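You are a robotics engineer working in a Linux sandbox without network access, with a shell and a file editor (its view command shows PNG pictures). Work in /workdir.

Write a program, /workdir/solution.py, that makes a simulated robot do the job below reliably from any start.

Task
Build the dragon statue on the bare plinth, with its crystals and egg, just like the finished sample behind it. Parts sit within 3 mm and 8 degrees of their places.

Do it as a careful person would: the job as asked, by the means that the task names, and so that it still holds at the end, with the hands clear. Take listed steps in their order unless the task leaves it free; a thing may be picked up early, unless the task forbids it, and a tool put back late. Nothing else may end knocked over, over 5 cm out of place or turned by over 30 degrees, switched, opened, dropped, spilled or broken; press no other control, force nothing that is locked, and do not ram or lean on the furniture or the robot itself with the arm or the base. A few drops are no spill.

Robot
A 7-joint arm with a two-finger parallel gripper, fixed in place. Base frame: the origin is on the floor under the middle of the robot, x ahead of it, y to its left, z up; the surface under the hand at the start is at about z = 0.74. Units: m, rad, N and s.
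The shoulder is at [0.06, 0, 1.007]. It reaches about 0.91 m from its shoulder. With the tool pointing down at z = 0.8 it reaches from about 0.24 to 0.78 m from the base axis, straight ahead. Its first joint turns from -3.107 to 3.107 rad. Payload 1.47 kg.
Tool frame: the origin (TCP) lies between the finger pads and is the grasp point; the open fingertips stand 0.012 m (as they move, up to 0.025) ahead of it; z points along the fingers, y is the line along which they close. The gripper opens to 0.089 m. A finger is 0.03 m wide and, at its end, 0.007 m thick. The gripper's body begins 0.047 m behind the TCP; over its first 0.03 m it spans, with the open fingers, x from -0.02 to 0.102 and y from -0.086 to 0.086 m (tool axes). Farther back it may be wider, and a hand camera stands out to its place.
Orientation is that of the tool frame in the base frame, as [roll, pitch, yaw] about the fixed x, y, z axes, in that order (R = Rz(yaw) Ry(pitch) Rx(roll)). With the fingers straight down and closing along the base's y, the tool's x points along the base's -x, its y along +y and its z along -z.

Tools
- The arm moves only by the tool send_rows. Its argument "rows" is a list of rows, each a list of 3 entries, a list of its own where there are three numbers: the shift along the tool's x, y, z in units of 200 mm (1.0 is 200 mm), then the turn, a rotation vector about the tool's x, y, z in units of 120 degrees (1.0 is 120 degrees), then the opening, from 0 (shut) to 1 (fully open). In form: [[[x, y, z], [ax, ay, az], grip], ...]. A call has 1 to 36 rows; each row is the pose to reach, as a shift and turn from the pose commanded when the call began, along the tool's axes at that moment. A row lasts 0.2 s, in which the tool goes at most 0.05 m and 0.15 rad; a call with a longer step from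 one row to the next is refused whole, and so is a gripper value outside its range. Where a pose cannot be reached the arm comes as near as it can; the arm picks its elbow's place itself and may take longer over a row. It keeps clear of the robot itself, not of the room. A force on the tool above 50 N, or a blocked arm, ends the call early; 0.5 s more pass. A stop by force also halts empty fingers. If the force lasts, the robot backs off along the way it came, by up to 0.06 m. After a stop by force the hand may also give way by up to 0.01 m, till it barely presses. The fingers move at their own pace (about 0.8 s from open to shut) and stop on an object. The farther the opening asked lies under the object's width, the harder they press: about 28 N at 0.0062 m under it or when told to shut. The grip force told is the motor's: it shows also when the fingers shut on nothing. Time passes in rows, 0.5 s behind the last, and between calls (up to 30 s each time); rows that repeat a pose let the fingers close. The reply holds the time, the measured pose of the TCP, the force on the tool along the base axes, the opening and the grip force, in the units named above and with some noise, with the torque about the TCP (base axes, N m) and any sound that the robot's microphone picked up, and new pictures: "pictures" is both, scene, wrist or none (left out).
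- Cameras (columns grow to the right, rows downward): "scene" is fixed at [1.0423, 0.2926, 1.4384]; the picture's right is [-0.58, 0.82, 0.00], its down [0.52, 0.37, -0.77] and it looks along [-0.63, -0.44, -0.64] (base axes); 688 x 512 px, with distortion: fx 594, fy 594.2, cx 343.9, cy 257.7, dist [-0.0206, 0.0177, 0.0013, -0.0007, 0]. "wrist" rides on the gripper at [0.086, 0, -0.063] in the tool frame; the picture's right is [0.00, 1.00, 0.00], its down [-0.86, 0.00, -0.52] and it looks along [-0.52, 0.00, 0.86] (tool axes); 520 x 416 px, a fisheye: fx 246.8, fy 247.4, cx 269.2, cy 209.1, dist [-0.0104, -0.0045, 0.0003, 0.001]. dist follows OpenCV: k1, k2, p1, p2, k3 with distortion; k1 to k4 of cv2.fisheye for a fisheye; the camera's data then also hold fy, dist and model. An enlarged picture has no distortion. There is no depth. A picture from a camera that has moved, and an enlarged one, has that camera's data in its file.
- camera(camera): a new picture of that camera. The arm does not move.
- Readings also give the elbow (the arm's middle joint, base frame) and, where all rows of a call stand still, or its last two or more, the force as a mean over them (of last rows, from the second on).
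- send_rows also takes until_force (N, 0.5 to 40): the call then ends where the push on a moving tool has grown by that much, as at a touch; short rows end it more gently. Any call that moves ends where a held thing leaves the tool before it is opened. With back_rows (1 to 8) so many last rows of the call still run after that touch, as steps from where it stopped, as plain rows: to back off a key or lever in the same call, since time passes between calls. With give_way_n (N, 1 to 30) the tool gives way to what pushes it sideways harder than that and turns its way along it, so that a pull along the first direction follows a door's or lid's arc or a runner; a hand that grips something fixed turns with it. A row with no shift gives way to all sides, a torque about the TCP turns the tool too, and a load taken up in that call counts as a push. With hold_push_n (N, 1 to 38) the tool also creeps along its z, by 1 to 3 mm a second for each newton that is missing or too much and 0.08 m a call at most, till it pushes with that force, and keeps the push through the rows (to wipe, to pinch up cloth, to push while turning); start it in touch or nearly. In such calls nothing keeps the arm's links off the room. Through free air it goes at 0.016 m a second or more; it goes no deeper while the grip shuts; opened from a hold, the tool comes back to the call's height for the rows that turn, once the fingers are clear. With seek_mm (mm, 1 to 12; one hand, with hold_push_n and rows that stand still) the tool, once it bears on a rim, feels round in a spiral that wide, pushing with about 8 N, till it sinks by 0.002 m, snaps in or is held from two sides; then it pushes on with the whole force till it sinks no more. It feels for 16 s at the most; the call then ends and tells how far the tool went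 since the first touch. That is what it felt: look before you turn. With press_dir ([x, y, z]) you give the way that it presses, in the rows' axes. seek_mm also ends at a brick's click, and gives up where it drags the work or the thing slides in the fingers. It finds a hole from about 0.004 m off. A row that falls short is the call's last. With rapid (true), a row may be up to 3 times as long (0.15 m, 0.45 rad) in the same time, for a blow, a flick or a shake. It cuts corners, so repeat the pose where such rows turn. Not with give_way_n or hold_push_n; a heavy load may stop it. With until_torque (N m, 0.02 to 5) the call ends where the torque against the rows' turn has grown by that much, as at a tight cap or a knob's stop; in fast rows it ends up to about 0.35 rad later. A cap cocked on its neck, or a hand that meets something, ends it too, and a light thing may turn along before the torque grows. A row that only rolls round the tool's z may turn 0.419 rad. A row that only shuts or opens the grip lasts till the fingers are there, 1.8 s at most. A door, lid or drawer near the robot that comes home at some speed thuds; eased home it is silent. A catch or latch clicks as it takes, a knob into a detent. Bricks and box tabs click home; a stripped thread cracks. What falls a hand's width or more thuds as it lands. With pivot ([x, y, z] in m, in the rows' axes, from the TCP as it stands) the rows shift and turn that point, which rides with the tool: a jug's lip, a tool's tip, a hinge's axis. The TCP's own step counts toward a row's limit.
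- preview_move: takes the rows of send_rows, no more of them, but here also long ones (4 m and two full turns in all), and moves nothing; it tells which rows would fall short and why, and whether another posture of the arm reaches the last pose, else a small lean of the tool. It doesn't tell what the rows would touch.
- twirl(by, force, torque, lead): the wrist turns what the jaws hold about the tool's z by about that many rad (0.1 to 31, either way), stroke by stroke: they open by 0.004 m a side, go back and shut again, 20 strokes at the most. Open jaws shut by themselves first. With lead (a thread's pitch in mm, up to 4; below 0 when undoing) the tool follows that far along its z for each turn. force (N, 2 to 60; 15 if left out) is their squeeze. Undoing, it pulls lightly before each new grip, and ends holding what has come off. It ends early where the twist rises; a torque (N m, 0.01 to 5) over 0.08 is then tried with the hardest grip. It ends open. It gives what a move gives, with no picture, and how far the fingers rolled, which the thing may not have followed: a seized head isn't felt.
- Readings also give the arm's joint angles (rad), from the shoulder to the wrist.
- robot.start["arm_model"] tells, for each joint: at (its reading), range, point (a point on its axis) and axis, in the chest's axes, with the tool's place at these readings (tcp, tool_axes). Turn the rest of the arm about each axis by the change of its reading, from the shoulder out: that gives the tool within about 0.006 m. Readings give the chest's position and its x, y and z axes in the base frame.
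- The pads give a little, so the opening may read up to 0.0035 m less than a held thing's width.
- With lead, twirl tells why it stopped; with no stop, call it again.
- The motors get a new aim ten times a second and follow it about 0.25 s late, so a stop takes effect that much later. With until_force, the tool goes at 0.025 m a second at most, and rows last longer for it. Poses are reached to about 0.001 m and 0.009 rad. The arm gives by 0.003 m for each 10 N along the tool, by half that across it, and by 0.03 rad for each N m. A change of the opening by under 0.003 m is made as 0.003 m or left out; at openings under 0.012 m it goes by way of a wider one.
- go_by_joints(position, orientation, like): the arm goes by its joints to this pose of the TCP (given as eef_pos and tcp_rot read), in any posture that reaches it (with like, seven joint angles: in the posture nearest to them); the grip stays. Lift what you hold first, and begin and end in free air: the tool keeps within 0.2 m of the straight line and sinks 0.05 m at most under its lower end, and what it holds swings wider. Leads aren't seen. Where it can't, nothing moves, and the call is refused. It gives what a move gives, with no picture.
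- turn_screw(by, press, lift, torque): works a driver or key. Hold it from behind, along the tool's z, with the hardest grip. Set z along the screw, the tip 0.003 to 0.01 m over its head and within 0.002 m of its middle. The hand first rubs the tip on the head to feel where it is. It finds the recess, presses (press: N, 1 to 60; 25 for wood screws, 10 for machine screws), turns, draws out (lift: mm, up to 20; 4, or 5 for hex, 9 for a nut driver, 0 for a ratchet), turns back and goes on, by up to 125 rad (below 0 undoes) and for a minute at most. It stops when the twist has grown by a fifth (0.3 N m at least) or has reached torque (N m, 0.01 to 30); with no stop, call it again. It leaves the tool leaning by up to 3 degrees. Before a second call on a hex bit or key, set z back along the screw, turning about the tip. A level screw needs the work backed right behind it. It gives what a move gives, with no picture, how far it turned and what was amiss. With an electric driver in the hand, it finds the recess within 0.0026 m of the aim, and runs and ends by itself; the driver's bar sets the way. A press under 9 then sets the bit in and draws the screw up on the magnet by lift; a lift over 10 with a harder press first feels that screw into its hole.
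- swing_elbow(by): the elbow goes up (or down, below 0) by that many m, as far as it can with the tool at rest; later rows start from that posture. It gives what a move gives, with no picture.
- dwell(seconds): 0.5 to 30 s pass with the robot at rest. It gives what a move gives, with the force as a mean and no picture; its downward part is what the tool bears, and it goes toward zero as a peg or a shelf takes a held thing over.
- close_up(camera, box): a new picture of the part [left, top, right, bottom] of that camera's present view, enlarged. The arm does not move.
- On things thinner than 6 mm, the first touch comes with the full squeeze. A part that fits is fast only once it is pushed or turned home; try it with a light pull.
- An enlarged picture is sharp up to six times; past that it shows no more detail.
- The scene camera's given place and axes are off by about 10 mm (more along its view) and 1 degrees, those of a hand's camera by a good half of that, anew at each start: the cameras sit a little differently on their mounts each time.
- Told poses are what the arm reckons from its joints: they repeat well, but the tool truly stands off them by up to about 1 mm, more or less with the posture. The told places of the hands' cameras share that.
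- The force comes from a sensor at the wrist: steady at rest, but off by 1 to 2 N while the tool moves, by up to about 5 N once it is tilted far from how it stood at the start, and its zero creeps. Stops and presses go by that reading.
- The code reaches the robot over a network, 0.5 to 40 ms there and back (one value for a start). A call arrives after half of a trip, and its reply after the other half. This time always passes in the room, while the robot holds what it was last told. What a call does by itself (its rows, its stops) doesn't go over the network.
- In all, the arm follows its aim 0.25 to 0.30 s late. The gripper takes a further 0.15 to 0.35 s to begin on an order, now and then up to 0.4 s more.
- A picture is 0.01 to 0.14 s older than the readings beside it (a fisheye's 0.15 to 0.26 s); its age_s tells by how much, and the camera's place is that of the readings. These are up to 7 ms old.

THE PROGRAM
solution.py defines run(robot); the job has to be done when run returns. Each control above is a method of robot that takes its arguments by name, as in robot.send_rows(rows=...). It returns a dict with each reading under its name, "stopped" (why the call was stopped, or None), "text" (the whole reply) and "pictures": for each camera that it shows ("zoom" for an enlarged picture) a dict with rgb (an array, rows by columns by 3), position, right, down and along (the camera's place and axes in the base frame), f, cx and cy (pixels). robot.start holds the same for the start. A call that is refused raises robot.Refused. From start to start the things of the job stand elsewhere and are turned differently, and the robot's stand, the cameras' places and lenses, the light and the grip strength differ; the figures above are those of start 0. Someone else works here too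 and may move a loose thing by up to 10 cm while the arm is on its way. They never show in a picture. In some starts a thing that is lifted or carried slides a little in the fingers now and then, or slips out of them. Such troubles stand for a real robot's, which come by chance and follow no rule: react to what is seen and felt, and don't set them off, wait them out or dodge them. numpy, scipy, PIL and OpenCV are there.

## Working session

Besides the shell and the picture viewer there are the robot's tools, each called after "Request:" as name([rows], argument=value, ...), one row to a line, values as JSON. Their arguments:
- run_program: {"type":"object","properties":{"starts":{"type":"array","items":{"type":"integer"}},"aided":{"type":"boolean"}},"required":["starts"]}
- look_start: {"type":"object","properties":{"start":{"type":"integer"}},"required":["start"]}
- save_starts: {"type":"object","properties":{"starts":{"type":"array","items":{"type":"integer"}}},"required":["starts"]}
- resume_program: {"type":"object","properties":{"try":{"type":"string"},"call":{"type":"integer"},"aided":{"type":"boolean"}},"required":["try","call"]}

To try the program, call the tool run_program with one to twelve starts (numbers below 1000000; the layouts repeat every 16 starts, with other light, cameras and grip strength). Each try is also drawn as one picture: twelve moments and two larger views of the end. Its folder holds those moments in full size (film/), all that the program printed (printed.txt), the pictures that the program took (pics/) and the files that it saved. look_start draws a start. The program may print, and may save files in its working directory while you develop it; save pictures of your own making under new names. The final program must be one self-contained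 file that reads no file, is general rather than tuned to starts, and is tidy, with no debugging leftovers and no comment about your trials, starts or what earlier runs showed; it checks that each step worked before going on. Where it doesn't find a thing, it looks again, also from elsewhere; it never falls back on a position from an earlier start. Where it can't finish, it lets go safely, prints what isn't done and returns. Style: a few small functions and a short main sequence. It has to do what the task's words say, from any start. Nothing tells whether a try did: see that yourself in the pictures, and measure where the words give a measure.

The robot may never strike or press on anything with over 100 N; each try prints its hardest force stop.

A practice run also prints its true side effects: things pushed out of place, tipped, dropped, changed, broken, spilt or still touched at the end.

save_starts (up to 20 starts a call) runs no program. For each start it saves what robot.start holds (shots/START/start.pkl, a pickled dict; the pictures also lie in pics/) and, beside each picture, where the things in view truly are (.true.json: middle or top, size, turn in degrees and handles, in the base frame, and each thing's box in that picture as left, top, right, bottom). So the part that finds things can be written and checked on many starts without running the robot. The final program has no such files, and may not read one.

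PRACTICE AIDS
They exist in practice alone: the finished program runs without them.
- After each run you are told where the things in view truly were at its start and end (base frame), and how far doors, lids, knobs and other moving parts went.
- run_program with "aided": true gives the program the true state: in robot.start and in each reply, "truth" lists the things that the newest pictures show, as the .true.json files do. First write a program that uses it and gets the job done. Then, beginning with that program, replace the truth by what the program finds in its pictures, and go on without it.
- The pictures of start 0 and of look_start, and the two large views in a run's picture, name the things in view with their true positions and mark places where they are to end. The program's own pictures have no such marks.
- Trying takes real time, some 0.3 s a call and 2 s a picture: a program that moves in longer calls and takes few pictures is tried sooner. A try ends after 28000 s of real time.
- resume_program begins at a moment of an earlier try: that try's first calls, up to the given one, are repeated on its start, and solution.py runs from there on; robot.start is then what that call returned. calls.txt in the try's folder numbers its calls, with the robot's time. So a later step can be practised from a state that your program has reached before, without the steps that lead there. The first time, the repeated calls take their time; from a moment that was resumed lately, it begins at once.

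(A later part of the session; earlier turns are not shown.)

```bash
cd /workdir && cat src/a_geom.py src/b_kit.py src/bb_scene.py
```

```text
"""Builds the dragon statue: finds the plinth and the parts with the hand camera, then plugs in one part after another."""
from dataclasses import dataclass, replace
from functools import cache, cached_property

import cv2
import numpy as np
from scipy import ndimage
from scipy.optimize import least_squares, linear_sum_assignment
from scipy.spatial import ConvexHull, cKDTree
from scipy.spatial.transform import Rotation

MM = 0.001
DEG = np.pi / 180
UP = np.array([0.0, 0.0, 1.0])
DICE = np.random.default_rng(0)
inv, norm = np.linalg.inv, np.linalg.norm


class Trouble(Exception):
    """A step that cannot be done."""


# ---------------------------------------------------------------- poses (4 x 4 matrices)

def pose(at=(0, 0, 0), turn=(0, 0, 0)):
    T = np.zeros((*np.broadcast(at, turn).shape[:-1], 4, 4))
    T[..., :3, :3], T[..., :3, 3], T[..., 3, 3] = Rotation.from_rotvec(turn).as_matrix(), at, 1
    return T


def upright(at, yaw):
    return pose(at, yaw * UP)


def shifted(T, by):
    return pose(by) @ T


def at_height(T, z):
    return shifted(T, (z - T[2, 3]) * UP)


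def apply(T, points):
    return np.asarray(points) @ T[:3, :3].T + T[:3, 3]


def apply_each(poses, points):
    return points @ poses[:, :3, :3].transpose(0, 2, 1) + poses[:, None, :3, 3]


def turn_of(T):
    return Rotation.from_matrix(T[:3, :3]).as_rotvec()


def apart(A, B):
    """The distance and the angle between two poses."""
    return norm(A[:3, 3] - B[:3, 3]), norm(turn_of(inv(A) @ B))


def halfway(A, B):
    return A @ pose((inv(A) @ B)[:3, 3] / 2, turn_of(inv(A) @ B) / 2)


def tilt_of(T):
    return np.arccos(np.clip(T[..., 2, 2], -1, 1))


def heading(T):
    return np.arctan2(T[1, 0], T[0, 0])


def wrap(angle):
    return (angle + np.pi) % (2 * np.pi) - np.pi


def unit(v):
    return v / np.maximum(norm(v, axis=-1, keepdims=True), 1e-12)


# ---------------------------------------------------------------- the kit (mm; x to the dragon's front, origin at the peg's root)

PLINTH_TOP = (206, 132)
PLINTH_SIZE = (214, 140, 28)
STAND_SIZE = (44, 44, 18)
BOARD_SIZE, BOARD_MIDDLE = (680, 320, 16), (0, 20)
WING_SWEEP, WING_POST, POST_SIZE = 148 * DEG, (30, 0, 15), (10, 14, 33)
GLOBE = np.array([[np.cos(a) * np.cos(b), np.sin(a) * np.cos(b), np.sin(b)]
                  for a in np.arange(0, 360, 15) * DEG for b in np.arange(-90, 91, 15) * DEG]).round(6)


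def hull(*nodes, roundness=1):
    """One convex piece around nodes (x, y, z, radius or three radii); roundness 0 makes the nodes boxes."""
    return [np.vstack([[x, y, z] + np.sign(GLOBE) * abs(GLOBE) ** roundness * r for x, y, z, r in nodes]) * MM]


def loft(*nodes, roundness=1):
    return [hull(*ends, roundness=roundness)[0] for ends in zip(nodes, nodes[1:])]


def lathe(*rings, roundness=1):
    return hull(*[(0, 0, z, (r, r, 0)) for z, r in rings], roundness=roundness)


def paired(pieces):
    return pieces + [piece * [1, -1, 1] for piece in pieces]


def tail_shape():
    skin = lathe((0, 9.7), (5, 10.3)) + loft(
        (8.8, 0.3, 12.7, 10.0), (-7.0, 0.6, 12.5, 9.0), (-16.1, 5.0, 13.1, 8.6), (-24.1, 11.8, 16.3, 7.4),
        (-26.9, 20.6, 22.0, 6.4), (-26.3, 31.3, 31.2, 5.2), (-17.9, 39.5, 44.5, 3.5))
    return skin, hull((-22.5, 44.2, 47.9, 0), (-20.5, 35.7, 49.8, 0), (-12.9, 33.9, 45.8, 0), (-12.4, 45.4, 42.4, 0), (-7.2, 45.1, 61.8, 0))


def body_shape():
    trunk = loft((-12.4, 0, 3, (24.3, 22.2, 0)), (-11.1, 0, 15, (33.2, 24.9, 0)), (-7.5, 0, 30, (29.7, 24.9, 0)), (-0.8, 0, 40, (29.3, 22.9, 0)),
                 (2.5, 0, 50, (28.3, 21.8, 0)), (6.0, 0, 62, (32.4, 24.4, 0)), (6.8, 0, 74, (28.8, 21.9, 0)), roundness=0.8)
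    legs = (loft((24.2, 17.1, 44.1, 7.0), (31.8, 19.2, 26.0, 5.4), (37.3, 17.3, 9.2, 5.0))
            + loft((-21.8, 22.0, 22.6, 8.2), (-5.7, 23.8, 20.8, 8.0), (-13.8, 26.5, 5.9, 4.5), (5.7, 26.8, 5.6, 4.4)))
    belly = loft((20, 0, 10, (3, 11, 2)), (28, 0, 40, (3, 11, 2)), (35, 0, 60, (3, 11, 2)), (34, 0, 72, (3, 11, 2)), roundness=0.3)
    spines = loft((-45, 0, 14, (4, 2, 2)), (-30, 0, 50, (4, 2, 2)), (-23, 0, 72, (4, 2, 2)))
    claws = hull((44, 17, 3, (5, 5, 3))) + hull((14, 26, 4, (6, 5, 3)))
    return trunk + paired(legs), belly + spines + paired(claws)


def neck_shape():
    skin = loft(*[(x, 0, z, (13.0 - z / 50 * 3.0, 11.6 - z / 50 * 2.4, 0)) for x, z in [(0.8, 0), (-0.1, 12), (2.0, 25), (6.1, 38), (8.8, 50)]], roundness=0.8)
    plates = loft((11, 0, 5, (2, 7, 2)), (11, 0, 22, (2, 7, 2)), (16, 0, 45, (2, 7, 2)), roundness=0.3)
    return skin, plates + loft((-14, 0, 7, (4, 2, 2)), (-13, 0, 22, (4, 2, 2)), (-5, 0, 46, (4, 2, 2)))


def head_shape():
    skull = hull((-11.0, 0, 14.7, (0, 7.5, 7.3)), (-4, 0, 16.1, (0, 9.5, 9.7)), (4, 0, 14.4, (0, 12.2, 13.2)), (12, 0, 16.5, (0, 9.7, 9.1)),
                 (31.9, 0, 13.3, (0, 4.2, 4.4)))
    horns = loft((-3, 8, 19, 3.5), (-11, 13, 27, 3), (-17, 15, 36, 2), (-21, 14, 44, 1))
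    return skull + lathe((0, 9.1), (6, 9.6)) + hull((7.7, 0, 5.9, 5.0), (23.8, 0, -0.4, 2.7)), paired(horns + hull((9, 10, 19, 3)))


def wing_shape(side):
    elbow = (10.6, 0, 71.8)
    tips = [(86.8, 0, 99.4), (92.7, 0, 60.6), (69.0, 0, 29.3), (33.8, 0, 14.8)]
    rim = [tips[0], (78.2, 0, 86.0), (81.6, 0, 70.9), tips[1], (76.5, 0, 54.5), (67.6, 0, 42.2), tips[2], (50.3, 0, 31.4), (38.8, 0, 25.0), tips[3], (3, 0, 14.8)]
    arm = lathe((0, 6.7), (7.1, 7.0)) + loft((0, 0, 7, 5.5), (-0.0, 0, 30, 5.8), (3.8, 0, 52, 5.2), (11.5, 0, 70.9, 4.8))
    ribs = [hull((*elbow, 3.9), (*tip, 2.1))[0] for tip in tips]
    web = [hull(*[(*corner, (0, 2.4, 0)) for corner in (elbow, *edge)])[0] for edge in zip(rim, rim[1:])]
    claw = hull((11, 0, 75, 2), (10, 0, 84, 0.5))
    return [[apply(upright((0, 0, 0), side * WING_SWEEP), piece) for piece in group] for group in (arm + ribs + web, claw)]


def egg_shape():
    return lathe((0, 7.4), (4, 10.8), (9, 12.3), (15, 12.5), (21, 11.3), (26, 9.7), (31, 6.2), (33.2, 2.3)), []


def crystal_shape(height):
    return lathe((0, 8.1), (height - 15.9, 9.6), (height, 0), roundness=0), []


@dataclass
class Part:
    """A part: where it plugs in, its peg, where the pads hold it, and its shape (skin in its own colour, and trim)."""
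    name: str
    colour: str
    parent: str
    socket: tuple
    peg_width: float
    peg_length: float
    grip: tuple
    shape: tuple
    grip_yaw: float = 0
    symmetry: int = 1
    hard_trim: bool = False

    def __post_init__(self):
        half = self.peg_width / 2
        peg = lathe((0, half), (2.5 - self.peg_length, half), (-self.peg_length, half - 1.5), roundness=0)
        self.skin, self.trim, self.peg = ([piece[ConvexHull(piece).vertices] for piece in group] for group in (*self.shape, peg))
        self.pieces = self.skin + self.trim + self.peg
        self.corners = np.vstack(self.pieces)
        self.middle = (self.corners.min(0) + self.corners.max(0)) / 2
        self.radius = norm(self.corners - self.middle, axis=1).max()
        self.inside, self.surface, _ = sample_solid(self.pieces)
        self.centre_of_mass = self.inside.mean(0)
        self.solid = sample_solid(self.skin + self.peg + self.trim * self.hard_trim)[1]
        self.marks, self.normals = DICE.choice(np.array(sample_solid(self.skin)[1:]), 90, axis=1)


def lattice(low, high, pitch):
    return np.stack(np.meshgrid(*[np.arange(a, b + 1e-9, step) for a, b, step in np.broadcast(low, high, pitch)], indexing="ij"), axis=-1)


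def sample_solid(pieces, pitch=2.5 * MM):
    """Points inside a union of convex pieces, points on its surface, and its normals there."""
    corners = np.vstack(pieces)
    grid = lattice(corners.min(0) - pitch / 2, corners.max(0) + pitch, pitch).reshape(-1, 3)
    height, normal = np.ones(len(grid)), np.zeros_like(grid)
    for piece in pieces:
        faces = ConvexHull(piece).equations
        near = np.flatnonzero(((grid > piece.min(0) - pitch) & (grid < piece.max(0) + pitch)).all(1))
        above = grid[near] @ faces[:, :3].T + faces[:, 3]
        closer = above.max(1) < height[near]
        height[near[closer]], normal[near[closer]] = above.max(1)[closer], faces[above.argmax(1)[closer], :3]
    shell = abs(height) < pitch / 2
    return grid[height < 0], (grid - height[:, None] * normal)[shell], normal[shell]


KIT = {part.name: part for part in [
    Part("tail", "red", "plinth", (-66, -10, 0), 10, 14.5, (11, 0, 21.5), tail_shape(), -3 * DEG),
    Part("egg", "gold", "plinth", (12, 46, 0), 8, 12, (0, 0, 22), egg_shape(), symmetry=4),
    Part("short crystal", "green", "plinth", (78, 38, 0), 8, 12, (0, 0, 23), crystal_shape(40), symmetry=4),
    Part("tall crystal", "blue", "plinth", (78, -38, 0), 8, 12, (0, 0, 32), crystal_shape(62), symmetry=4),
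    Part("body", "red", "plinth", (0, -10, 0), 16, 15, (6, 0, 60), body_shape()),
    Part("neck", "red", "body", (21, 0, 74), 10, 13, (4, 0, 32), neck_shape()),
    Part("right wing", "red", "body", (-5, -12, 74), 8, 13, (-11, -7, 54), wing_shape(-1), -WING_SWEEP),
    Part("left wing", "red", "body", (-5, 12, 74), 8, 13, (-11, 7, 54), wing_shape(1), WING_SWEEP),
    Part("head", "red", "neck", (8, 0, 50), 8, 12, (9, 0, 22.5), head_shape(), hard_trim=True)]}


# ---------------------------------------------------------------- the hand and what is in its way

SHOULDER = np.array([0.06, 0.0, 1.007])
REACH, WRIST_BEHIND, WRIST_ASIDE = 0.637, 0.247, 0.076
MAX_OPENING, MAX_ROLL, MAX_LEAN = 0.089, 2.7, 56 * DEG
CELL, MAP = 3 * MM, 400


def hand(at, yaw, tilt=0.0):
    """A pose of the tool, pointing down but for a tilt about the line along which it closes."""
    return upright(at, yaw) @ pose(turn=(0, -tilt, 0)) @ pose(turn=(np.pi, 0, 0))


def lean_of(T):
    """The turn that takes straight down to the tool's direction."""
    return unit(np.cross(-UP, T[:3, 2])) * np.arccos(np.clip(-T[2, 2], -1, 1))


def yaw_of(T):
    """The tool's heading with its lean taken out."""
    x, y = (T[..., k, 0] * (1 - T[..., 2, 2]) + T[..., k, 2] * T[..., 2, 0] for k in (0, 1))
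    return np.arctan2(y, x)


def bearing(T):
    return np.arctan2(T[..., 1, 3], T[..., 0, 3] - SHOULDER[0])


def roll_of(T):
    """About the angle of the arm's last joint."""
    return wrap(bearing(T) - yaw_of(T))


def wrist_of(T):
    along = T[..., :3, 2]
    behind = T[..., :3, 3] - WRIST_BEHIND * along
    return behind + WRIST_ASIDE * unit(np.cross(np.cross(along, SHOULDER - behind), along))


def spare_reach(T):
    return REACH - norm(wrist_of(T) - SHOULDER, axis=-1)


def within_reach(T):
    """The pose, leaned outward if the arm is too short for it."""
    T, outward = T.copy(), pose(turn=0.005 * np.array([np.sin(bearing(T)), -np.cos(bearing(T)), 0]))
    for _ in range(200):
        if spare_reach(T) >= 0:
            break
        T[:3, :3] = outward[:3, :3] @ T[:3, :3]
    return T


def fingertip(opening):
    """How far the fingertips stand ahead of the TCP: they swing on links, and so draw back as they open."""
    return np.sqrt((55 * MM) ** 2 - (opening / 2 - 8.6 * MM) ** 2) - 30 * MM


def gripper_boxes(opening):
    """The hand as boxes (lower and upper corner) in the tool frame; those on the side of +y come first."""
    w, tip = opening / 2 / MM, fingertip(opening) / MM
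    half = np.array([[-15, w, tip - 10, 15, w + 9, tip], [-15, w, -15, 15, w + 16, tip - 10], [-16, w, -22, 16, w + 20, -15],
                     [-18, w, -32, 18, w + 28, -22], [-19, 12, -62, 19, min(w + 54, 88), -32], [-20, 0, -75, 20, 54, -47],
                     [-40, 0, -200, 40, 54, -65], [66, -24, -100, 104, 24, -47], [20, 0, -120, 70, 24, -65],
                     [-66, 0, -135, 0, 26, -80]]).reshape(-1, 2, 3) * MM
    return np.vstack([half, np.sort(half * [1, -1, 1], axis=1)])


def box_corners(boxes):
    return boxes[:, np.array(list(np.ndindex(2, 2, 2))), [0, 1, 2]].reshape(-1, 3)


@cache
def hand_points(opening):
    """Points about 12 mm apart on the outside of the hand."""
    boxes = gripper_boxes(opening)
    points = np.vstack([lattice(low, high, (high - low) / np.ceil((high - low) / 0.012)).reshape(-1, 3) for low, high in boxes])
    inside = (points > boxes[:, :1] + [MM, -MM, -MM]) & (points < boxes[:, 1:] - MM)
    return points[~inside.all(2).any(0)].astype(np.float32)


def box_gap(points, boxes):
    """The least distance between points and boxes, below 0 inside, up to 3 cm."""
    points, (low, high) = points.T.copy(), boxes.transpose(1, 0, 2)[..., None]
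    points = points.compress(((points > low.min(0) - 0.03) & (points < high.max(0) + 0.03)).all(0), axis=1)
    gaps = np.maximum(low - points, points - high)
    return (norm(np.maximum(gaps, 0), axis=1) + np.minimum(gaps.max(1), 0)).min(initial=0.03)


def hand_clearance(T, opening, points):
    local = apply(inv(T), points)
    local[:, 1] = abs(local[:, 1])
    return box_gap(local, gripper_boxes(opening)[:10])


def block_under(T, size):
    return T, np.array([[[-0.5, -0.5, -1], [0.5, 0.5, 0]]]) * size * MM


def block_top(T, box):
    return apply(T, lattice(box[0, 0] * [1, 1, 0], box[0, 1], 2 * MM)[:, :, 0])


def block_rim(T, box):
    top = block_top(T, box)
    return np.vstack([top[0], top[-1], top[:, 0], top[:, -1]])


@dataclass(frozen=True)
class Scene:
    """The floor's height, the parts' poses by name, the blocks as (pose, box) by name, and points on other things."""
    floor: float
    poses: dict
    blocks: dict
    clutter: np.ndarray

    @property
    def plinth(self):
        return self.blocks["plinth"][0]

    @property
    def board_top(self):
        return self.floor + BOARD_SIZE[2] * MM

    @property
    def stand_top(self):
        return self.board_top + STAND_SIZE[2] * MM

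    def over_board(self, point):
        board, box = self.blocks["board"]
        return (abs(apply(inv(board), point)) < box[0, 1])[:2].all()

    def home(self, part):
        """The pose in which the part belongs."""
        return (self.plinth if part.parent == "plinth" else self.home(KIT[part.parent])) @ pose(np.array(part.socket) * MM)

    def seated(self, part):
        """Whether the part sits in its place, as far as it was seen."""
        if part.name not in self.poses:
            return False
        off = inv(self.home(part)) @ self.poses[part.name]
        angle = tilt_of(off) if part.symmetry == 4 else norm(turn_of(off))
        return -5 * MM < off[2, 3] < 2.5 * MM and norm(off[:2, 3]) < 4.5 * MM and angle < 10 * DEG

    def without(self, name):
        return replace(self, poses={other: T for other, T in self.poses.items() if other != name})

    def with_part(self, name, T):
        return replace(self, poses={**self.poses, name: T})

    def with_block(self, name, T, size=STAND_SIZE):
        return replace(self, blocks={**self.blocks, name: block_under(T, size)})

    def with_stand(self, part, T):
        """The scene with the stand of a part that stands at T, and the post on which a wing leans."""
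        scene, post = self.with_block(part.name, T), T @ upright((0, 0, 0), part.grip_yaw) @ pose(np.array(WING_POST) * MM)
        return scene.with_block("post of the " + part.name, post, POST_SIZE) if "wing" in part.name else scene

    def with_clutter(self, *clouds):
        return replace(self, clutter=np.vstack([self.clutter, *clouds]))

    @cached_property
    def things(self):
        return np.vstack([self.clutter, *(apply(T, KIT[name].surface) for name, T in self.poses.items())])

    @cached_property
    def points(self):
        return np.vstack([self.things, *(block_rim(*block) for block in self.blocks.values())])

    @cached_property
    def tree(self):
        return cKDTree(self.points)

    @cached_property
    def relief(self):
        """How high things stand, as a map with its middle at the base and cells of CELL."""
        tops = np.vstack([self.things, *(block_top(*block).reshape(-1, 3) for block in self.blocks.values())])
        heights = np.full((2 * MAP, 2 * MAP), self.floor, np.float32)
        np.maximum.at(heights, tuple(np.clip(tops[:, 1::-1] / CELL + MAP, 0, 2 * MAP - 1).round().astype(int).T), tops[:, 2])
        return heights

    def headroom(self, poses, points, spread=0):
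        """For each of many poses, how high each of the points stands over the relief, widened by so many cells."""
        x, y, z = ((poses[:, k, :3] @ points.T + poses[:, k, 3:]).astype(np.float32) for k in range(3))
        return z - cv2.remap(cv2.dilate(self.relief, np.ones((2 * spread + 1,) * 2)), x / CELL + MAP, y / CELL + MAP, cv2.INTER_NEAREST)

    def open_to(self, tools, openings):
        """Roughly, for many poses at once, whether the hand can come down to them."""
        clear, steps = np.zeros(len(tools), bool), np.round(openings / (4 * MM))
        for step in np.unique(steps):
            clear[steps == step] = self.headroom(tools[steps == step].astype(np.float32), hand_points(step * 4 * MM), 1).min(1) > 0
        return clear

    def ground_gap(self, points):
        """How near the points come to the floor and to the blocks, up to 3 cm."""
        return min([points[:, 2].min() - self.floor, *(box_gap(apply(inv(T), points), box) for T, box in self.blocks.values())])

    def gap(self, points):
        return min(self.ground_gap(points), self.tree.query(points, distance_upper_bound=0.03)[0].min())

    def clearance(self, T, opening, load=None):
        """How near the hand and the wrist come to anything, and the points that the hand carries, up to 3 cm."""
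        return min(self.ground_gap(apply(T, box_corners(gripper_boxes(opening)))), hand_clearance(T, opening, self.points),
                   self.tree.query(wrist_of(T))[0] - 0.06, np.inf if load is None else self.gap(apply(T, load)))
```

```bash
cd /workdir && cat src/c_pic.py src/d_plinth.py src/e_fit.py
```

```text
# ---------------------------------------------------------------- pictures

DARK = 0.4


class Picture:
    """A picture with the state of the hand; `mount` corrects the camera's told place and `gains` its colour cast."""

    def __init__(self, data, tcp, opening, mount, gains=1):
        self.lens, self.tcp, self.opening, self.mount = data, tcp, opening, mount
        self.rgb = cv2.GaussianBlur((data["rgb"] * gains).astype(np.float32), (0, 0), 0.8)
        axes = np.column_stack([data["right"], data["down"], data["along"]])
        self.told = pose(data["position"], Rotation.from_matrix(axes).as_rotvec())

    @property
    def camera(self):
        return self.told @ self.mount

    @property
    def eye(self):
        return self.camera[:3, 3]

    def project(self, points):
        return pixels(self.lens, apply(inv(self.camera), points)).astype(np.float32)

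    def sample(self, points):
        """The colours at a 2-D array of points; NaN outside the picture."""
        return cv2.remap(self.rgb, self.project(points), None, cv2.INTER_LINEAR, borderValue=(np.nan,) * 3)


def pixels(lens, q):
    """Where points given in the camera's axes show in its picture."""
    if lens.get("model") == "fisheye":
        off = np.maximum(norm(q[..., :2], axis=-1, keepdims=True), 1e-9)
        angle = np.arctan2(off, q[..., 2:])
        flat = q[..., :2] / off * angle * np.polyval([*lens["dist"][::-1], 1], angle ** 2)
    else:
        flat = q[..., :2] / np.maximum(q[..., 2:], 5 * MM)
    return flat * [lens["f"], lens.get("fy", lens["f"])] + [lens["cx"], lens["cy"]]


def tint(rgb, colour):
    """How much the pixels have this colour: about 0 for grey, 0.5 for the colour in full."""
    r, g, b = np.moveaxis(rgb, -1, 0)
    rg, rb, gb = ((more - less) / (more + less + 12) for more, less in ((r, g), (r, b), (g, b)))
    return np.minimum(*{"red": (rg, rb + 0.1), "green": (-rg, gb + 0.25), "blue": (-rb, 0.25 - rg), "gold": (gb, 0.7 - rg)}[colour])


def find_edges(picture, points, across, reach, colour=None):
    """Seeks an edge from each point along `across`: where the colour or the dark ends, or else the sharpest change.

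    Returns the points found and which of them are clear."""
    steps = np.linspace(-reach, reach, 33)
    lines = points[:, None] + steps[:, None] * across[:, None]
    along = unit(np.cross(across, points - picture.eye))[:, None]
    rgb = sum(picture.sample(lines + side * MM * along) for side in (-0.5, 0, 0.5)) / 3
    blur = max(1.5, 0.3 * MM / (steps[1] - steps[0]))

    def slope(values):
        return np.nan_to_num(ndimage.gaussian_filter1d(values, blur, axis=1, order=1, mode="nearest")) * blur * 2.5

    if colour:
        rise = DARK * np.maximum(slope(np.log(rgb.max(2) + 25)), 0) - slope(tint(rgb, colour))
    else:
        rise = norm(slope(rgb), axis=2) / (np.nan_to_num(rgb).mean((1, 2))[:, None] + 20)
    best = np.clip((rise * (1 - 0.4 * (steps / reach) ** 2)).argmax(1), 1, len(steps) - 2)
    before, peak, after = (rise[np.arange(len(best)), best + k] for k in (-1, 0, 1))
    fine = np.clip(0.5 * (before - after) / np.minimum(before - 2 * peak + after, -1e-9), -1, 1)
    return points + (steps[best] + fine * (steps[1] - steps[0]))[:, None] * across, peak > 0.07


def soften(miss, scale):
    """Residuals for least squares in which outliers weigh little."""
    return np.sign(miss) * np.sqrt(np.log1p((miss / scale) ** 2))


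# ---------------------------------------------------------------- the plinth

def square_edges(x, y, length, width, count):
    """Points on the sides of a level rectangle (mm), and their tangents."""
    tangents = np.repeat([[0, 1, 0], [-1, 0, 0], [0, -1, 0], [1, 0, 0]], count, axis=0)
    along = np.tile(np.linspace(-0.3, 0.3, count), 4)[:, None]
    return ((np.cross(tangents, UP) / 2 + tangents * along) * [length, width, 0] + [x, y, 0]) * MM, tangents


def plinth_sockets(filled=()):
    return [(*part.socket[:2], part.peg_width + 0.3) for part in KIT.values() if part.parent == "plinth" and part.name not in filled]


def match_plinth(picture, centre, span, yaws, pitch):
    """The best match of the bare plinth's top within `span` of `centre`: its score and its pose."""
    def grid(half):
        ticks = np.arange(-round(half / pitch), round(half / pitch) + 1) * pitch
        return np.stack([*np.meshgrid(ticks, ticks), np.zeros((len(ticks),) * 2)], axis=-1)

    def detail(image):
        return image - 0.8 * cv2.GaussianBlur(image, (0, 0), 10 * MM / pitch)

    view = detail(np.log(np.nan_to_num(picture.sample(grid(span + 0.14) + centre).mean(2), nan=60) + 20))
    best = (-1, None)
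    for yaw in yaws:
        flat = apply(upright((0, 0, 0), -yaw), grid(0.14))[..., :2] / MM
        top = (abs(flat) < np.array(PLINTH_TOP) / 2).all(2).astype(np.float32)
        for x, y, size in plinth_sockets():
            top[(abs(flat - [x, y]) < size / 2).all(2)] = -0.5
        _, score, _, at = cv2.minMaxLoc(cv2.matchTemplate(view, detail(top), cv2.TM_CCOEFF_NORMED))
        if score > best[0]:
            best = (score, upright(centre + [at[0] * pitch - span, at[1] * pitch - span, 0], yaw))
    return best


def calibrate(pictures, guess, filled=()):
    """Fits the plinth's pose to its edges, and the camera's mount too while it is bare; also tells the share of edges that agree."""
    edges = [square_edges(0, 0, *PLINTH_TOP, 9)] + [square_edges(x, y, size, size, 3) for x, y, size in plinth_sockets(filled)]
    points, tangents = (np.vstack(group) for group in zip(*edges))
    yaws = heading(guess) + np.arange(-4, 4.1, 1) * DEG
    seen, known = [match_plinth(picture, guess[:3, 3], 0.03, yaws, 1 * MM)[1] for picture in pictures], pictures[0].mount

    def unpack(x):
        return guess @ upright(x[:3], x[3]), known if filled else known @ pose(x[4:7], x[7:])

    def trace(picture, T, reach):
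        placed = apply(T, points)
        found, clear = find_edges(picture, placed, unit(np.cross(tangents @ T[:3, :3].T, placed - picture.eye)), reach)
        return apply(inv(picture.camera), found), clear

    def errors(x):
        plinth, mount = unpack(x)
        cameras = [inv(plinth) @ picture.told @ mount for picture in pictures]
        return np.array([(unit(np.cross(tangents, ray @ C[:3, :3].T)) * (C[:3, 3] - points)).sum(1) for C, ray in zip(cameras, rays)])

    x = np.zeros(10)
    for reach in (4 * MM, 2 * MM, 1.2 * MM):
        rays, clear = map(np.array, zip(*[trace(picture, T, reach) for picture, T in zip(pictures, seen)]))
        for scale in (10 * MM, reach / 5):
            x = least_squares(lambda x: soften(errors(x)[clear], scale), x, x_scale=0.01).x
        plinth, mount = unpack(x)
        seen = [plinth] * len(pictures)
        for picture in pictures:
            picture.mount = mount
    return plinth, mount, (clear & (abs(errors(x)) < 0.6 * MM)).mean()


def colour_gains(pictures, plinth):
    """The gains that make the plinth's top grey."""
    top = apply(plinth, lattice((-0.09, -0.05, 0), (0.09, 0.05, 0), 0.01)[:, :, 0])
    grey = np.nanmedian([picture.sample(top) for picture in pictures], axis=(0, 1, 2))
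    return grey.mean() / grey


# ---------------------------------------------------------------- fitting a part's outline to pictures

def hidden(picture, points, scene):
    """Which points show against the hand or lie behind a block."""
    behind = np.zeros(len(points), bool)
    for (T, boxes), depth in [((picture.tcp, gripper_boxes(picture.opening)), np.inf), *((block, 1) for block in scene.blocks.values())]:
        eye = apply(inv(T), picture.eye)
        hits = (boxes[:, :, None] - eye) / (apply(inv(T), points) - eye + 1e-12)
        enter, leave = hits.min(1).max(2), hits.max(1).min(2)
        behind |= ((0 < enter) & (enter < np.minimum(leave, depth))).any(0)
    return behind


class Sketch:
    """A small flat view from an eye toward a point, in which parts are drawn."""

    def __init__(self, eye, centre, radius, size):
        self.camera = pose(eye, Rotation.align_vectors([unit(centre - eye)], [UP])[0].as_rotvec())
        self.lens = {"f": size / 2 * norm(centre - eye) / radius, "cx": size / 2, "cy": size / 2}
        self.mask = np.zeros((size, size), np.uint8)

    def flat(self, points):
        return pixels(self.lens, apply(inv(self.camera), points)).astype(np.float32)

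    def draw(self, points, value=1):
        """Fills the convex hull of the points, and returns its corners in turn."""
        u = self.flat(points)
        ring = cv2.convexHull(u, returnPoints=False)[:, 0]
        cv2.fillConvexPoly(self.mask, (u[ring] * 8).astype(np.int32), value, shift=3)
        return ring

    def draw_parts(self, poses, value=1):
        for name, T in poses.items():
            part = KIT[name]
            u = self.flat(apply(T, part.corners[::7]))
            if (u.max(0) > 0).all() and (u.min(0) < len(self.mask)).all():
                for piece in part.pieces:
                    self.draw(apply(T, piece), value)

    def covered(self, points):
        u = np.clip(self.flat(points).round().astype(int), 0, len(self.mask) - 1)
        return self.mask[u[:, 1], u[:, 0]] > 0

    def trace(self, pieces, T):
        """Draws the pieces, and returns points all round each of them and the outward directions there."""
        points, tangents, eye = [], [], self.camera[:3, 3]
        for piece in pieces:
            piece = apply(T, piece)
            ring = piece[self.draw(piece)]
            sides = np.roll(ring, -1, axis=0) - ring
            lengths = norm(np.cross(sides, unit(ring - eye)), axis=1)
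            ticks = np.arange(0, lengths.sum(), 1.5 * MM)
            k = np.searchsorted(lengths.cumsum(), ticks, side="right")
            points.append(ring[k] + sides[k] * (1 - (lengths.cumsum()[k] - ticks) / lengths[k])[:, None])
            tangents.append(sides[k])
        return np.vstack(points), unit(np.cross(np.vstack(tangents), np.vstack(points) - eye))


def contours(part, T, picture, scene, margin):
    """The visible edges of the skin, the peg and the sockets, as (points, directions across, colour within)."""
    sketch = Sketch(picture.eye, apply(T, part.middle), 1.5 * part.radius + margin, 600)
    sketch.draw_parts(scene.poses)
    for piece in part.trim:
        sketch.draw(apply(T, piece))
    for pieces, colour in ((part.skin, part.colour), (part.peg, None)):
        points, across = sketch.trace(pieces, T)
        keep = np.isfinite(picture.sample(points[None])[0, :, 0])
        for out in (0.8 * MM, margin):
            keep &= ~sketch.covered(points + out * across)
        for out in (-1 * MM, margin):
            keep &= ~hidden(picture, points + out * across, scene)
        yield points[keep], across[keep], colour
    yield *socket_rims(part, T, picture, scene), None


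def socket_rims(part, T, picture, scene):
    """Points on the visible rims of the part's sockets, and the directions across them."""
    points, tangents = np.zeros((2, 0, 3))
    for child in KIT.values():
        if child.parent == part.name and unit(apply(inv(T), picture.eye) - np.array(child.socket) * MM)[2] > 0.3:
            rim, along = square_edges(*child.socket[:2], *[child.peg_width + 0.3] * 2, 4)
            points, tangents = np.vstack([points, apply(T, rim + child.socket[2] * MM * UP)]), np.vstack([tangents, along @ T[:3, :3].T])
    if not len(points):
        return points, tangents
    sketch = Sketch(picture.eye, apply(T, part.middle), 1.5 * part.radius, 200)
    sketch.draw_parts({name: P for name, P in scene.poses.items() if name != part.parent})
    keep = ~sketch.covered(points) & ~hidden(picture, points, scene) & np.isfinite(picture.sample(points[None])[0, :, 0])
    return points[keep], unit(np.cross(tangents, points - picture.eye))[keep]


@dataclass
class Fit:
    """A pose, and how many points of the outline agree with the pictures and how many don't."""
    pose: np.ndarray
    hits: int = 0
    misses: int = 0

    @property
    def share(self):
        return self.hits / (self.hits + self.misses + 10)

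    @property
    def score(self):
        return self.hits - self.misses / 2


def fit(part, guess, pictures, scene, slack=(30, 30, 30, 30, 30, 30), frame=None, reaches=(8, 5, 3, 2, 1.5), held=False):
    """Refines a part's pose. It is likely to be off by `slack` (mm and degrees), along and about the axes of `frame`.

    A held part's pose is in the tool's frame; a small shift between the camera and the arm is then fitted with it."""
    frame = pose(apply(guess, part.middle)) if frame is None else frame
    scale = np.r_[slack, [2 * held] * 3] * np.repeat([MM, DEG, MM], 3)

    def placed(x):
        return frame @ pose(*np.split(x * scale, 3)[:2]) @ inv(frame) @ guess

    def errors(x):
        return ((apply(placed(x), local) - found) * across).sum(1) + drift @ (x * scale)[6:]

    x = np.zeros(9)
    for reach in np.array(reaches) * MM:
        edges = []
        for picture in pictures:
            base = picture.tcp if held else np.eye(4)
            T = shifted(base @ placed(x), (x * scale)[6:])
            for points, normals, colour in contours(part, T, picture, scene, min(reach, 3 * MM)):
                if len(points):
                    seen, clear = find_edges(picture, points, normals, reach, colour)
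                    edges.append((apply(inv(T), points), apply(inv(base), seen), normals @ base[:3, :3], normals, clear))
        if not edges:
            return Fit(guess)
        local, found, across, drift, clear = map(np.concatenate, zip(*edges))
        x = least_squares(lambda x: np.r_[soften(errors(x)[clear], reach / 3), 3 * soften(x, 1)], x, max_nfev=12).x
    good = clear & (abs(errors(x)) < 0.9 * MM)
    return Fit(placed(x), good.sum(), (~good).sum())


def best_fit(part, guesses, pictures, scene, **options):
    return max((fit(part, T, pictures, scene, **options) for T in guesses), key=lambda result: result.score)


def known(picture, scene):
    """The pixels that show a thing of the scene, or lie outside the lens's circle."""
    mask, u = (picture.rgb.max(2) < 4).astype(np.uint8), picture.project(scene.things).round().astype(int)
    u = u[((u >= 0) & (u < mask.shape[::-1])).all(1)]
    mask[u[:, 1], u[:, 0]] = 1
    return cv2.dilate(mask, np.ones((5, 5))) > 0


def likeness(part, pictures, scene, blur, held=False):
    """A function that tells for many poses how well the part's colour shows inside their outlines and not around them."""
    shades = [np.clip(tint(picture.rgb, part.colour) / 0.4, 0, 1) - 0.4 for picture in pictures]
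    shades = [cv2.GaussianBlur(shade * ~known(picture, scene), (0, 0), blur * len(shade)) for picture, shade in zip(pictures, shades)]

    def judge(poses):
        total = 0
        for picture, shade in zip(pictures, shades):
            placed = picture.tcp @ poses if held else poses
            within, around = (apply_each(placed, part.marks + out * MM * part.normals) for out in (-1, 5))
            rim = np.exp(-((around - within) @ unit(picture.eye - within[0, 0]) / (2 * MM)) ** 2)
            within, around = (cv2.remap(shade, picture.project(points), None, cv2.INTER_LINEAR) for points in (within, around))
            total += within.mean(1) - np.average(around, 1, rim) / 2
        return total

    return judge


def swarm(part, centre, pictures, scene, held=False):
    """Random poses round a point, jostled till they look most like the part; the likeliest come first."""
    poses = pose(DICE.normal(centre, part.radius / 5, (2000, 3)), Rotation.random(2000, DICE).as_rotvec())
    offset = pose(-part.centre_of_mass)
    for stride, rounds, survivors in [(0.3, 25, 600), (0.15, 40, 200), (0.06, 60, 200)]:
        judge = likeness(part, pictures, scene, 0.12 * stride, held)
        scores = judge(poses @ offset)
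        for _ in range(rounds):
            shift, turn = DICE.normal(0, stride, (2, len(poses), 3)) * DICE.uniform(0.2, 1, (2, len(poses), 1))
            trials = poses @ pose(0.6 * part.radius * shift, turn)
            better = (marks := judge(trials @ offset)) > scores
            poses[better], scores[better] = trials[better], marks[better]
        poses = poses[np.argsort(-scores)[:survivors]]
    return poses @ offset


def wide_fit(part, guesses, pictures, scene, **options):
    """The best fit from very many guesses, of which the first that differ are tried."""
    clouds, untried, rough = apply_each(guesses, part.marks[:20]), np.ones(len(guesses), bool), []
    while len(rough) < 24 and untried.any():
        rough.append(fit(part, guesses[untried.argmax()], pictures, scene, reaches=(7, 4), **options))
        untried &= norm(clouds - clouds[untried.argmax()], axis=2).mean(1) > min(7 * MM, part.radius / 6)
    rough.sort(key=lambda result: -result.score)
    return best_fit(part, [result.pose for result in rough[:6]], pictures, scene, reaches=(5, 3, 2, 1.5), **options)
```

```bash
cd /workdir && cat src/f_arm.py src/g_find.py
```

```text
# ---------------------------------------------------------------- the arm

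CAMERA_AT = np.array([0.086, 0, -0.063])
SHORT = "the arm fell short"


def glide(start, goal, step, turn_step):
    """Poses from start to goal, turning the way round that the last joint can take."""
    spin = bearing(goal) - bearing(start) - roll_of(goal) + roll_of(start)
    shift, lean = goal[:3, 3] - start[:3, 3], lean_of(goal) - lean_of(start)
    count = int(np.ceil(max(norm(shift) / step, np.hypot(spin, norm(lean)) / turn_step, 1)))
    return [within_reach(pose(start[:3, 3] + k * shift, lean_of(start) + k * lean) @ hand((0, 0, 0), yaw_of(start) + k * spin))
            for k in np.arange(1, count + 1) / count]


class Arm:
    """Moves the robot by poses in the base frame; `aim` is the pose last commanded."""

    def __init__(self, robot):
        self.robot, self.width = robot, MAX_OPENING
        self.note(robot.start)
        self.aim = self.tcp
        self.hand_camera, self.room_camera = Camera(self, "wrist"), Camera(self, "scene")

    def note(self, reply):
        self.tcp = pose(reply["eef_pos"], Rotation.from_euler("xyz", reply["tcp_rot"]).as_rotvec())
        self.force, self.opening, self.joints = np.array(reply["ft_force"]), reply["opening"], reply["joint angles"]
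        return reply["stopped"]

    def send(self, path, **options):
        steps = [inv(self.aim) @ T for T in path]
        rows = [[(T[:3, 3] / 0.2).tolist(), (turn_of(T) / (120 * DEG)).tolist(), self.width / MAX_OPENING] for T in steps]
        reply = self.robot.send_rows(rows=rows, **options)
        stop = self.note(reply) or (SHORT if "out of reach" in reply["text"] else None)
        way, self.aim = unit(path[-1][:3, 3] - self.aim[:3, 3]), path[-1]
        if stop and "on the row's line" in stop:
            self.aim = shifted(self.aim, way * (way @ (self.tcp - self.aim)[:3, 3]))
        if stop and (apart(self.aim, self.tcp)[0] > 4 * MM or "on the row's line" not in stop):
            self.rest()
            self.aim = self.tcp
        return stop

    def follow(self, path, **options):
        """Goes through the poses; returns why it stopped on the way, if it did."""
        for k in range(0, len(path), 36):
            if stop := self.send(path[k:k + 36], **options):
                return stop
        return None

    def move(self, goal, step=0.035, **options):
        return self.follow(glide(self.aim, goal, step, 0.1), **options)

    def jump(self, goal):
        goal = within_reach(goal)
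        like = [bearing(goal), 0.2, 0.0, 1.7, 0.0, 1.24, np.clip(roll_of(goal), -3, 3)]
        try:
            stop = self.note(self.robot.go_by_joints(position=goal[:3, 3].tolist(), like=np.array(like).tolist(),
                                                     orientation=Rotation.from_matrix(goal[:3, :3]).as_euler("xyz").tolist()))
        except self.robot.Refused:
            return SHORT
        self.aim = self.tcp if stop else goal
        return stop

    def travel(self, goal, scene, load=None):
        """Goes up, across and down to the goal: low by rows where that works, else high by the joints."""
        ceiling = scene.points[:, 2].max() + 0.13 + (0 if load is None else norm(load, axis=1).max())
        twisted = abs(self.joints[2]) > 0.9 or abs(self.joints[6] - roll_of(self.aim)) > 1.2
        steep = max(norm(lean_of(self.aim)), norm(lean_of(goal))) > 32 * DEG and apart(self.aim, goal)[1] > 15 * DEG
        stop = SHORT if load is None and (twisted or steep) else self.follow(self.low_way(goal, scene, load, ceiling))
        return self.high_way(goal, ceiling) if stop == SHORT else stop

    def high_way(self, goal, ceiling):
        """Goes by the joints to above the goal, or else to an easy pose near there, and on by rows."""
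        top = at_height(goal, max(ceiling, goal[2, 3]))
        stop = self.move(at_height(self.aim, max(ceiling, self.aim[2, 3])))
        stop = self.jump(top) if stop in (None, SHORT) else stop
        if stop == SHORT:
            self.jump(upright(SHOULDER * [1, 1, 0], bearing(goal)) @ hand((0.45, 0, top[2, 3]), -roll_of(goal)))
            stop = self.move(top)
        return self.move(goal) if stop in (None, SHORT) else stop

    def low_way(self, goal, scene, load, ceiling):
        """The poses on the lowest way to the goal that clears the scene."""
        steps = (0.04, 0.12) if load is None else (0.03, 0.08)
        for level in np.r_[np.arange(min(self.aim[2, 3], goal[2, 3]), ceiling, 0.015), ceiling]:
            start, end = (at_height(T, max(level, T[2, 3])) for T in (self.aim, goal))
            across = glide(start, end, *steps)
            if all(scene.clearance(T, max(self.width, self.opening), load) > 0.018 for T in across[:-1]):
                break
        return glide(self.aim, start, *steps) + across + glide(end, goal, *steps)

    def trim(self, goal):
        """Takes out the little by which the tool has come to rest beside the goal."""
        self.rest()
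        self.move(shifted(self.aim, (goal - self.tcp)[:3, 3]))
        self.rest()

    def grip(self, width):
        self.width = float(np.clip(width, 0, MAX_OPENING))
        self.send([self.aim])

    def rest(self):
        self.note(self.robot.dwell(seconds=0.5))


class Camera:
    """One of the two cameras; `mount` corrects its told place and `gains` its colour cast."""

    def __init__(self, arm, name):
        self.arm, self.name, self.mount, self.gains = arm, name, np.eye(4), np.ones(3)
        self.first = Picture(arm.robot.start["pictures"][name], arm.tcp, arm.opening, self.mount)

    @property
    def place(self):
        return (self.arm.tcp @ inv(self.first.tcp) if self.name == "wrist" else np.eye(4)) @ self.first.told @ self.mount

    def photograph(self, centre=None, radius=None):
        """A picture with the arm at rest: the whole view, or enlarged round a ball."""
        self.arm.rest()
        box, lens, robot = None, self.first.lens, self.arm.robot
        if centre is not None:
            u = pixels(lens, apply(inv(self.place), centre) + radius * GLOBE)
            box = np.clip([u.min(0), u.max(0)], 0, lens["rgb"].shape[1::-1]).astype(int)
        if box is None or np.ptp(box, axis=0).min() < 30 or np.ptp(box, axis=0).max() > 330:
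            data = robot.camera(camera=self.name)["pictures"][self.name]
        else:
            data = robot.close_up(camera=self.name, box=box.ravel().tolist())["pictures"]["zoom"]
        return Picture(data, self.arm.tcp, self.arm.opening, self.mount, self.gains)


def aimed(target, distance, yaw, tilt, pitch):
    """The pose of the tool in which the hand camera sees the target `pitch` off the fingers' direction."""
    turned = hand((0, 0, 0), yaw, tilt)
    return shifted(turned, target - apply(turned, CAMERA_AT + distance * np.array([-np.sin(pitch), 0, np.cos(pitch)])))


def viewpoints(target, scene, distance, count, worth=lambda T: 1):
    """Poses of the tool from which the hand camera sees the target from well-spread directions."""
    options = []
    for yaw in np.arange(0, 360, 30) * DEG:
        for tilt, pitch in np.radians([(0, 25), (15, 15), (-12, 33), (-25, 33), (28, 10)]):
            for extra in (0, 0.04, 0.08):
                T = aimed(target, distance + extra, yaw, tilt, pitch)
                if spare_reach(T) > 0 and abs(roll_of(T)) < MAX_ROLL and scene.clearance(T, MAX_OPENING) > 0.025:
                    options.append((T, unit(target - apply(T, CAMERA_AT))))
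                    break
    if len(options) <= count:
        return [T for T, _ in options]
    poses, sights = map(np.array, zip(*options))
    values, spread, chosen = np.array([worth(T) for T in poses]), 1 + sights[:, 2] / 2, []
    for _ in range(count):
        chosen.append(np.argmax(values * spread))
        spread = norm(sights[:, None] - sights[chosen], axis=2).min(1)
    return list(poses[chosen])


def tour(arm, scene, poses, centre=None, radius=None):
    """Takes a picture from each of the poses, the nearest first."""
    pictures, arm.width = [], MAX_OPENING
    while poses:
        T = poses.pop(np.argmin([abs(roll_of(T) - roll_of(arm.aim)) + 3 * apart(T, arm.aim)[0] for T in poses]))
        if not arm.travel(T, scene):
            pictures.append(arm.hand_camera.photograph(centre, radius))
    return pictures


# ---------------------------------------------------------------- finding the plinth and the parts

TABLE, STATUE_HEIGHT = 0.74, 0.21
SURE, CERTAIN = 0.55, 0.75
TINTS, UNSEEN = {"red": 0.32, "blue": 0.27, "green": 0.2, "gold": 0.3}, 255
SKY = Scene(TABLE + STATUE_HEIGHT, {}, {}, np.array([[0.5, 0, TABLE + STATUE_HEIGHT]]))


def seek_plinth(arm, centre, span, yaws, filled=()):
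    """Looks for the plinth within `span` of a point and calibrates the hand camera on it; returns its pose, or None."""
    for picture in tour(arm, SKY, [aimed(centre, 0.4, np.arctan2(centre[1], centre[0]), 15 * DEG, 15 * DEG)]):
        _, guess = match_plinth(picture, centre, span, yaws, 3 * MM)
        if len(pictures := tour(arm, SKY, viewpoints(guess[:3, 3], SKY, 0.3, 6), guess[:3, 3], 0.135)) < 3:
            break
        yaws = [yaw for yaw in yaws if abs(np.sin(yaw - heading(guess))) < 0.1]
        _, guess = max((match_plinth(view, guess[:3, 3], 0.03, yaws, 1.5 * MM) for view in pictures), key=lambda match: match[0])
        plinth, mount, share = calibrate(pictures, guess, filled)
        if share > SURE:
            camera = arm.hand_camera
            camera.mount, camera.gains = mount, camera.gains * colour_gains(pictures, plinth)
            return plinth
    return None


def find_plinth(arm):
    """Looks over the table till the bare plinth is found."""
    for x, y in [(0.58, -0.1), (0.56, 0.2), (0.5, -0.4), (0.42, 0.0)]:
        plinth = seek_plinth(arm, np.array([x, y, TABLE + (BOARD_SIZE[2] + PLINTH_SIZE[2]) * MM]), 0.24, np.arange(0, 360, 5) * DEG)
        if plinth is not None:
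            return plinth
    raise Trouble("the bare plinth was not found")


def follow_plinth(arm, scene):
    """The scene with the plinth measured anew, in case it has moved, and with what sits on it."""
    filled = [name for name, part in KIT.items() if scene.seated(part)]
    plinth = seek_plinth(arm, scene.plinth[:3, 3], 0.12, heading(scene.plinth) + np.arange(-45, 46, 5) * DEG, filled)
    if plinth is None:
        return scene
    moved = {name: plinth @ inv(scene.plinth) @ scene.poses[name] for name in filled}
    return replace(scene, poses={**scene.poses, **moved}).with_block("plinth", plinth, PLINTH_SIZE)


def colour_map(picture, scene):
    """For each pixel the number of its colour in TINTS, counted from 1; 0 for none, UNSEEN for what is known already."""
    labels = np.max([number * (tint(picture.rgb, colour) > TINTS[colour]) for number, colour in enumerate(TINTS, 1)], axis=0).astype(np.uint8)
    return np.where(known(picture, scene), UNSEEN, cv2.dilate(labels, np.ones((2, 2))))


def carve(pictures, scene, low, high, pitch):
    """The lumps of new things in a box of space, as (colour, points): places that show one colour from nearly all sides."""
    maps = [colour_map(picture, scene) for picture in pictures]
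    heights = np.arange(low[2], high[2], pitch)
    floor = lattice(low, [*high[:2], low[2]], pitch)[:, :, 0]
    volume = np.zeros((len(heights), *floor.shape[:2]), np.uint8)
    for layer, z in zip(volume, heights - low[2]):
        votes = np.array([cv2.remap(labels, picture.project(floor + z * UP), None, cv2.INTER_NEAREST, borderValue=UNSEEN)
                          for picture, labels in zip(pictures, maps)])
        hits = np.array([(votes == number).sum(0) for number in range(1, len(TINTS) + 1)])
        likely = hits.max(0) >= np.maximum(3, (votes == 0).sum(0))
        against = (votes[:, likely] == 0) & ~np.array([hidden(picture, floor[likely] + z * UP, scene) for picture in pictures])
        layer[likely] = (1 + hits[:, likely].argmax(0)) * (hits[:, likely].max(0) > 3 * against.sum(0))
    lumps = []
    for number, colour in enumerate(TINTS, 1):
        labels, count = ndimage.label(ndimage.binary_dilation(volume == number))
        lumps += [(colour, np.argwhere((labels == k) & (volume == number))[:, [1, 2, 0]] * pitch + low) for k in range(1, count + 1)]
    return [(colour, points) for colour, points in lumps if len(points) * pitch ** 3 > 1500 * MM ** 3]


def misfit(part, T, lump):
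    """How badly the part at T covers the lump."""
    own = apply(T, part.inside)
    return cKDTree(lump).query(DICE.choice(own, 200))[0].mean() + cKDTree(own).query(DICE.choice(lump, 200))[0].mean()


def quarter_turns(T, count=4):
    return [T @ upright((0, 0, 0), k * 90 * DEG) for k in range(count)]


def stand_on(scene, part, lump):
    """The poses in which the part can stand where the lump is, square to the plinth."""
    middle = upright(lump.mean(0), heading(scene.plinth))
    return [at_height(T @ pose(-part.centre_of_mass), scene.stand_top) for T in quarter_turns(middle, 4 // part.symmetry)]


def survey(arm, plinth):
    """The scene with each part on its stand; what stands off the board is clutter."""
    board = plinth @ pose(np.array([*BOARD_MIDDLE, -PLINTH_SIZE[2]]) * MM)
    scene = Scene(board[2, 3] - BOARD_SIZE[2] * MM, {}, {}, np.zeros((0, 3)))
    scene = scene.with_block("board", board, BOARD_SIZE).with_block("plinth", plinth, PLINTH_SIZE)
    pictures, lumps, around = [], [], []
    for x, y, count in [(-0.22, 0.02, 5), (0.22, 0.02, 5), (0.12, -0.22, 2)]:
        pictures += tour(arm, SKY, viewpoints(apply(plinth, [x, y, 0]), SKY, 0.3, count))
    box = apply(plinth, [[-0.42, -0.38, -0.024], [0.42, 0.22, 0.18]])
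    for colour, lump in carve(pictures, scene, box.min(0), box.max(0), 4 * MM):
        (lumps if scene.over_board(lump.mean(0)) else around).append((colour, lump))
    parts = list(KIT.values())
    costs = np.array([[min(misfit(part, T, lump) for T in stand_on(scene, part, lump)) + (colour != part.colour) for colour, lump in lumps]
                      for part in parts])
    for i, k in zip(*linear_sum_assignment(costs)):
        if costs[i, k] < 1:
            T = best_fit(parts[i], stand_on(scene, parts[i], lumps[k][1]), pictures, scene, slack=(20, 20, 1, 0, 0, 0), reaches=(6, 4, 3)).pose
            scene = scene.with_part(parts[i].name, T).with_stand(parts[i], T)
    return scene.with_clutter(*(lump[::3] for _, lump in around))


def refine_plinth(arm, scene):
    """The scene with the bare plinth measured from near by, which also calibrates the hand camera better."""
    centre = scene.plinth[:3, 3]
    plinth, mount, share = calibrate(tour(arm, scene, viewpoints(centre, scene, 0.19, 8), centre, 0.125), scene.plinth)
    if share < SURE:
        return follow_plinth(arm, scene)
    arm.hand_camera.mount = mount
    return scene.with_block("plinth", plinth, PLINTH_SIZE)


def calibrate_room_camera(arm, scene):
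    """Corrects the room camera's told place and its colours on the bare plinth."""
    camera, centre = arm.room_camera, scene.plinth[:3, 3]
    arm.travel(hand(centre + 0.1 * unit((centre - camera.place[:3, 3]) * [1, 1, 0]) + 0.3 * UP, 0), scene)
    for radius in (0.2, 0.135):
        picture = camera.photograph(centre, radius)
        seen, mount, share = calibrate([picture], match_plinth(picture, centre, 0.08, [heading(scene.plinth)], 1.5 * MM)[1])
        if share > SURE:
            camera.mount = inv(picture.told) @ scene.plinth @ inv(seen) @ picture.told @ mount
            camera.gains = camera.gains * colour_gains([picture], seen)


def in_view(points, eye, others):
    """The share of the points that show against no part."""
    centre = points.mean(0)
    sketch = Sketch(eye, centre, norm(points - centre, axis=1).max(), 60)
    sketch.draw_parts(others.poses)
    return 1 - sketch.covered(points).mean()


def look_at(arm, others, points, count, radius=0):
    """Close pictures of the thing that these points lie on, which is at least so large."""
    scene, centre = others.with_clutter(points), (points.min(0) + points.max(0)) / 2
    radius = norm(points - centre, axis=1).max(initial=radius)
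    poses = viewpoints(centre, scene, 0.15 + radius, count, lambda T: 0.1 + in_view(points[::5], apply(T, CAMERA_AT), others))
    return tour(arm, scene, poses, centre, radius + 0.012)


def locate(arm, others, part, guess):
    """Measures the part's pose; unless it was put in its place, each way that its peg can sit is tried."""
    pictures = look_at(arm, others, apply(guess, part.surface), 3)
    ways = 1 if others.with_part(part.name, guess).seated(part) else 4 // part.symmetry
    return best_fit(part, quarter_turns(guess, ways), pictures, others, slack=(20, 20, 20, 15, 15, 5))


def identify(arm, others, part, lump):
    """Measures the pose of a part that lies anyhow where the lump is; looks twice if that is doubtful."""
    best = Fit(pose(lump.mean(0)))
    for _ in range(2):
        if len(pictures := look_at(arm, others, lump, 6, part.radius)) > 2:
            result = wide_fit(part, swarm(part, lump.mean(0), pictures, others), pictures, others)
            best = max(best, result, key=lambda result: result.share)
        if not 0.4 < best.share < CERTAIN:
            break
        lump = apply(best.pose, part.surface)
    return best


def search(arm, others, part, near):
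    """Looks for a lost part near a point, then on and around the board. What stands upright off the board is the sample's."""
    spots = apply(others.plinth, lattice((-0.26, -0.2, 0), (0.26, 0.06, 0), 0.26).reshape(-1, 3))
    for centre in [np.r_[near[:2], spots[0, 2]], *spots[np.argsort(norm(spots - near, axis=1))]]:
        if len(pictures := tour(arm, SKY, viewpoints(centre, SKY, 0.26, 6))) < 3:
            continue
        lumps = carve(pictures, others, np.r_[centre[:2] - 0.18, others.floor + 2 * MM], centre + 0.18, 4 * MM)
        for lump in sorted((lump for colour, lump in lumps if colour == part.colour), key=len, reverse=True)[:3]:
            result = identify(arm, others, part, lump)
            if result.share > SURE and (tilt_of(result.pose) > 8 * DEG or others.over_board(result.pose[:3, 3])):
                return result.pose
    return None


def squared(scene, part, T):
    """The pose, set upright and square to the plinth if the part stands nearly so."""
    askew = wrap(4 * (heading(T) - heading(scene.plinth))) / 4
    if tilt_of(T) > 4 * DEG or abs(askew) > 8 * DEG:
        return T
    return upright(apply(T, part.centre_of_mass), heading(T) - askew) @ pose(-part.centre_of_mass)


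def find(arm, scene, part):
    """The scene with the part's pose measured anew, or without the part if it is nowhere to be found."""
    others, last = scene.without(part.name), scene.poses.get(part.name)
    result = Fit(arm.tcp) if last is None else locate(arm, others, part, last)
    T = result.pose if result.share > SURE else search(arm, others, part, result.pose[:3, 3])
    if T is None:
        return others
    if tilt_of(T) < 4 * DEG and abs(T[2, 3] - scene.stand_top) < 2.5 * MM:
        others = others.with_block(part.name, at_height(squared(scene, part, T), scene.stand_top))
    elif tilt_of(T) > 25 * DEG and (gap := others.ground_gap(apply(T, part.corners))) < 2 * MM:
        T = shifted(T, -gap * UP)
    return others.with_part(part.name, T)
```

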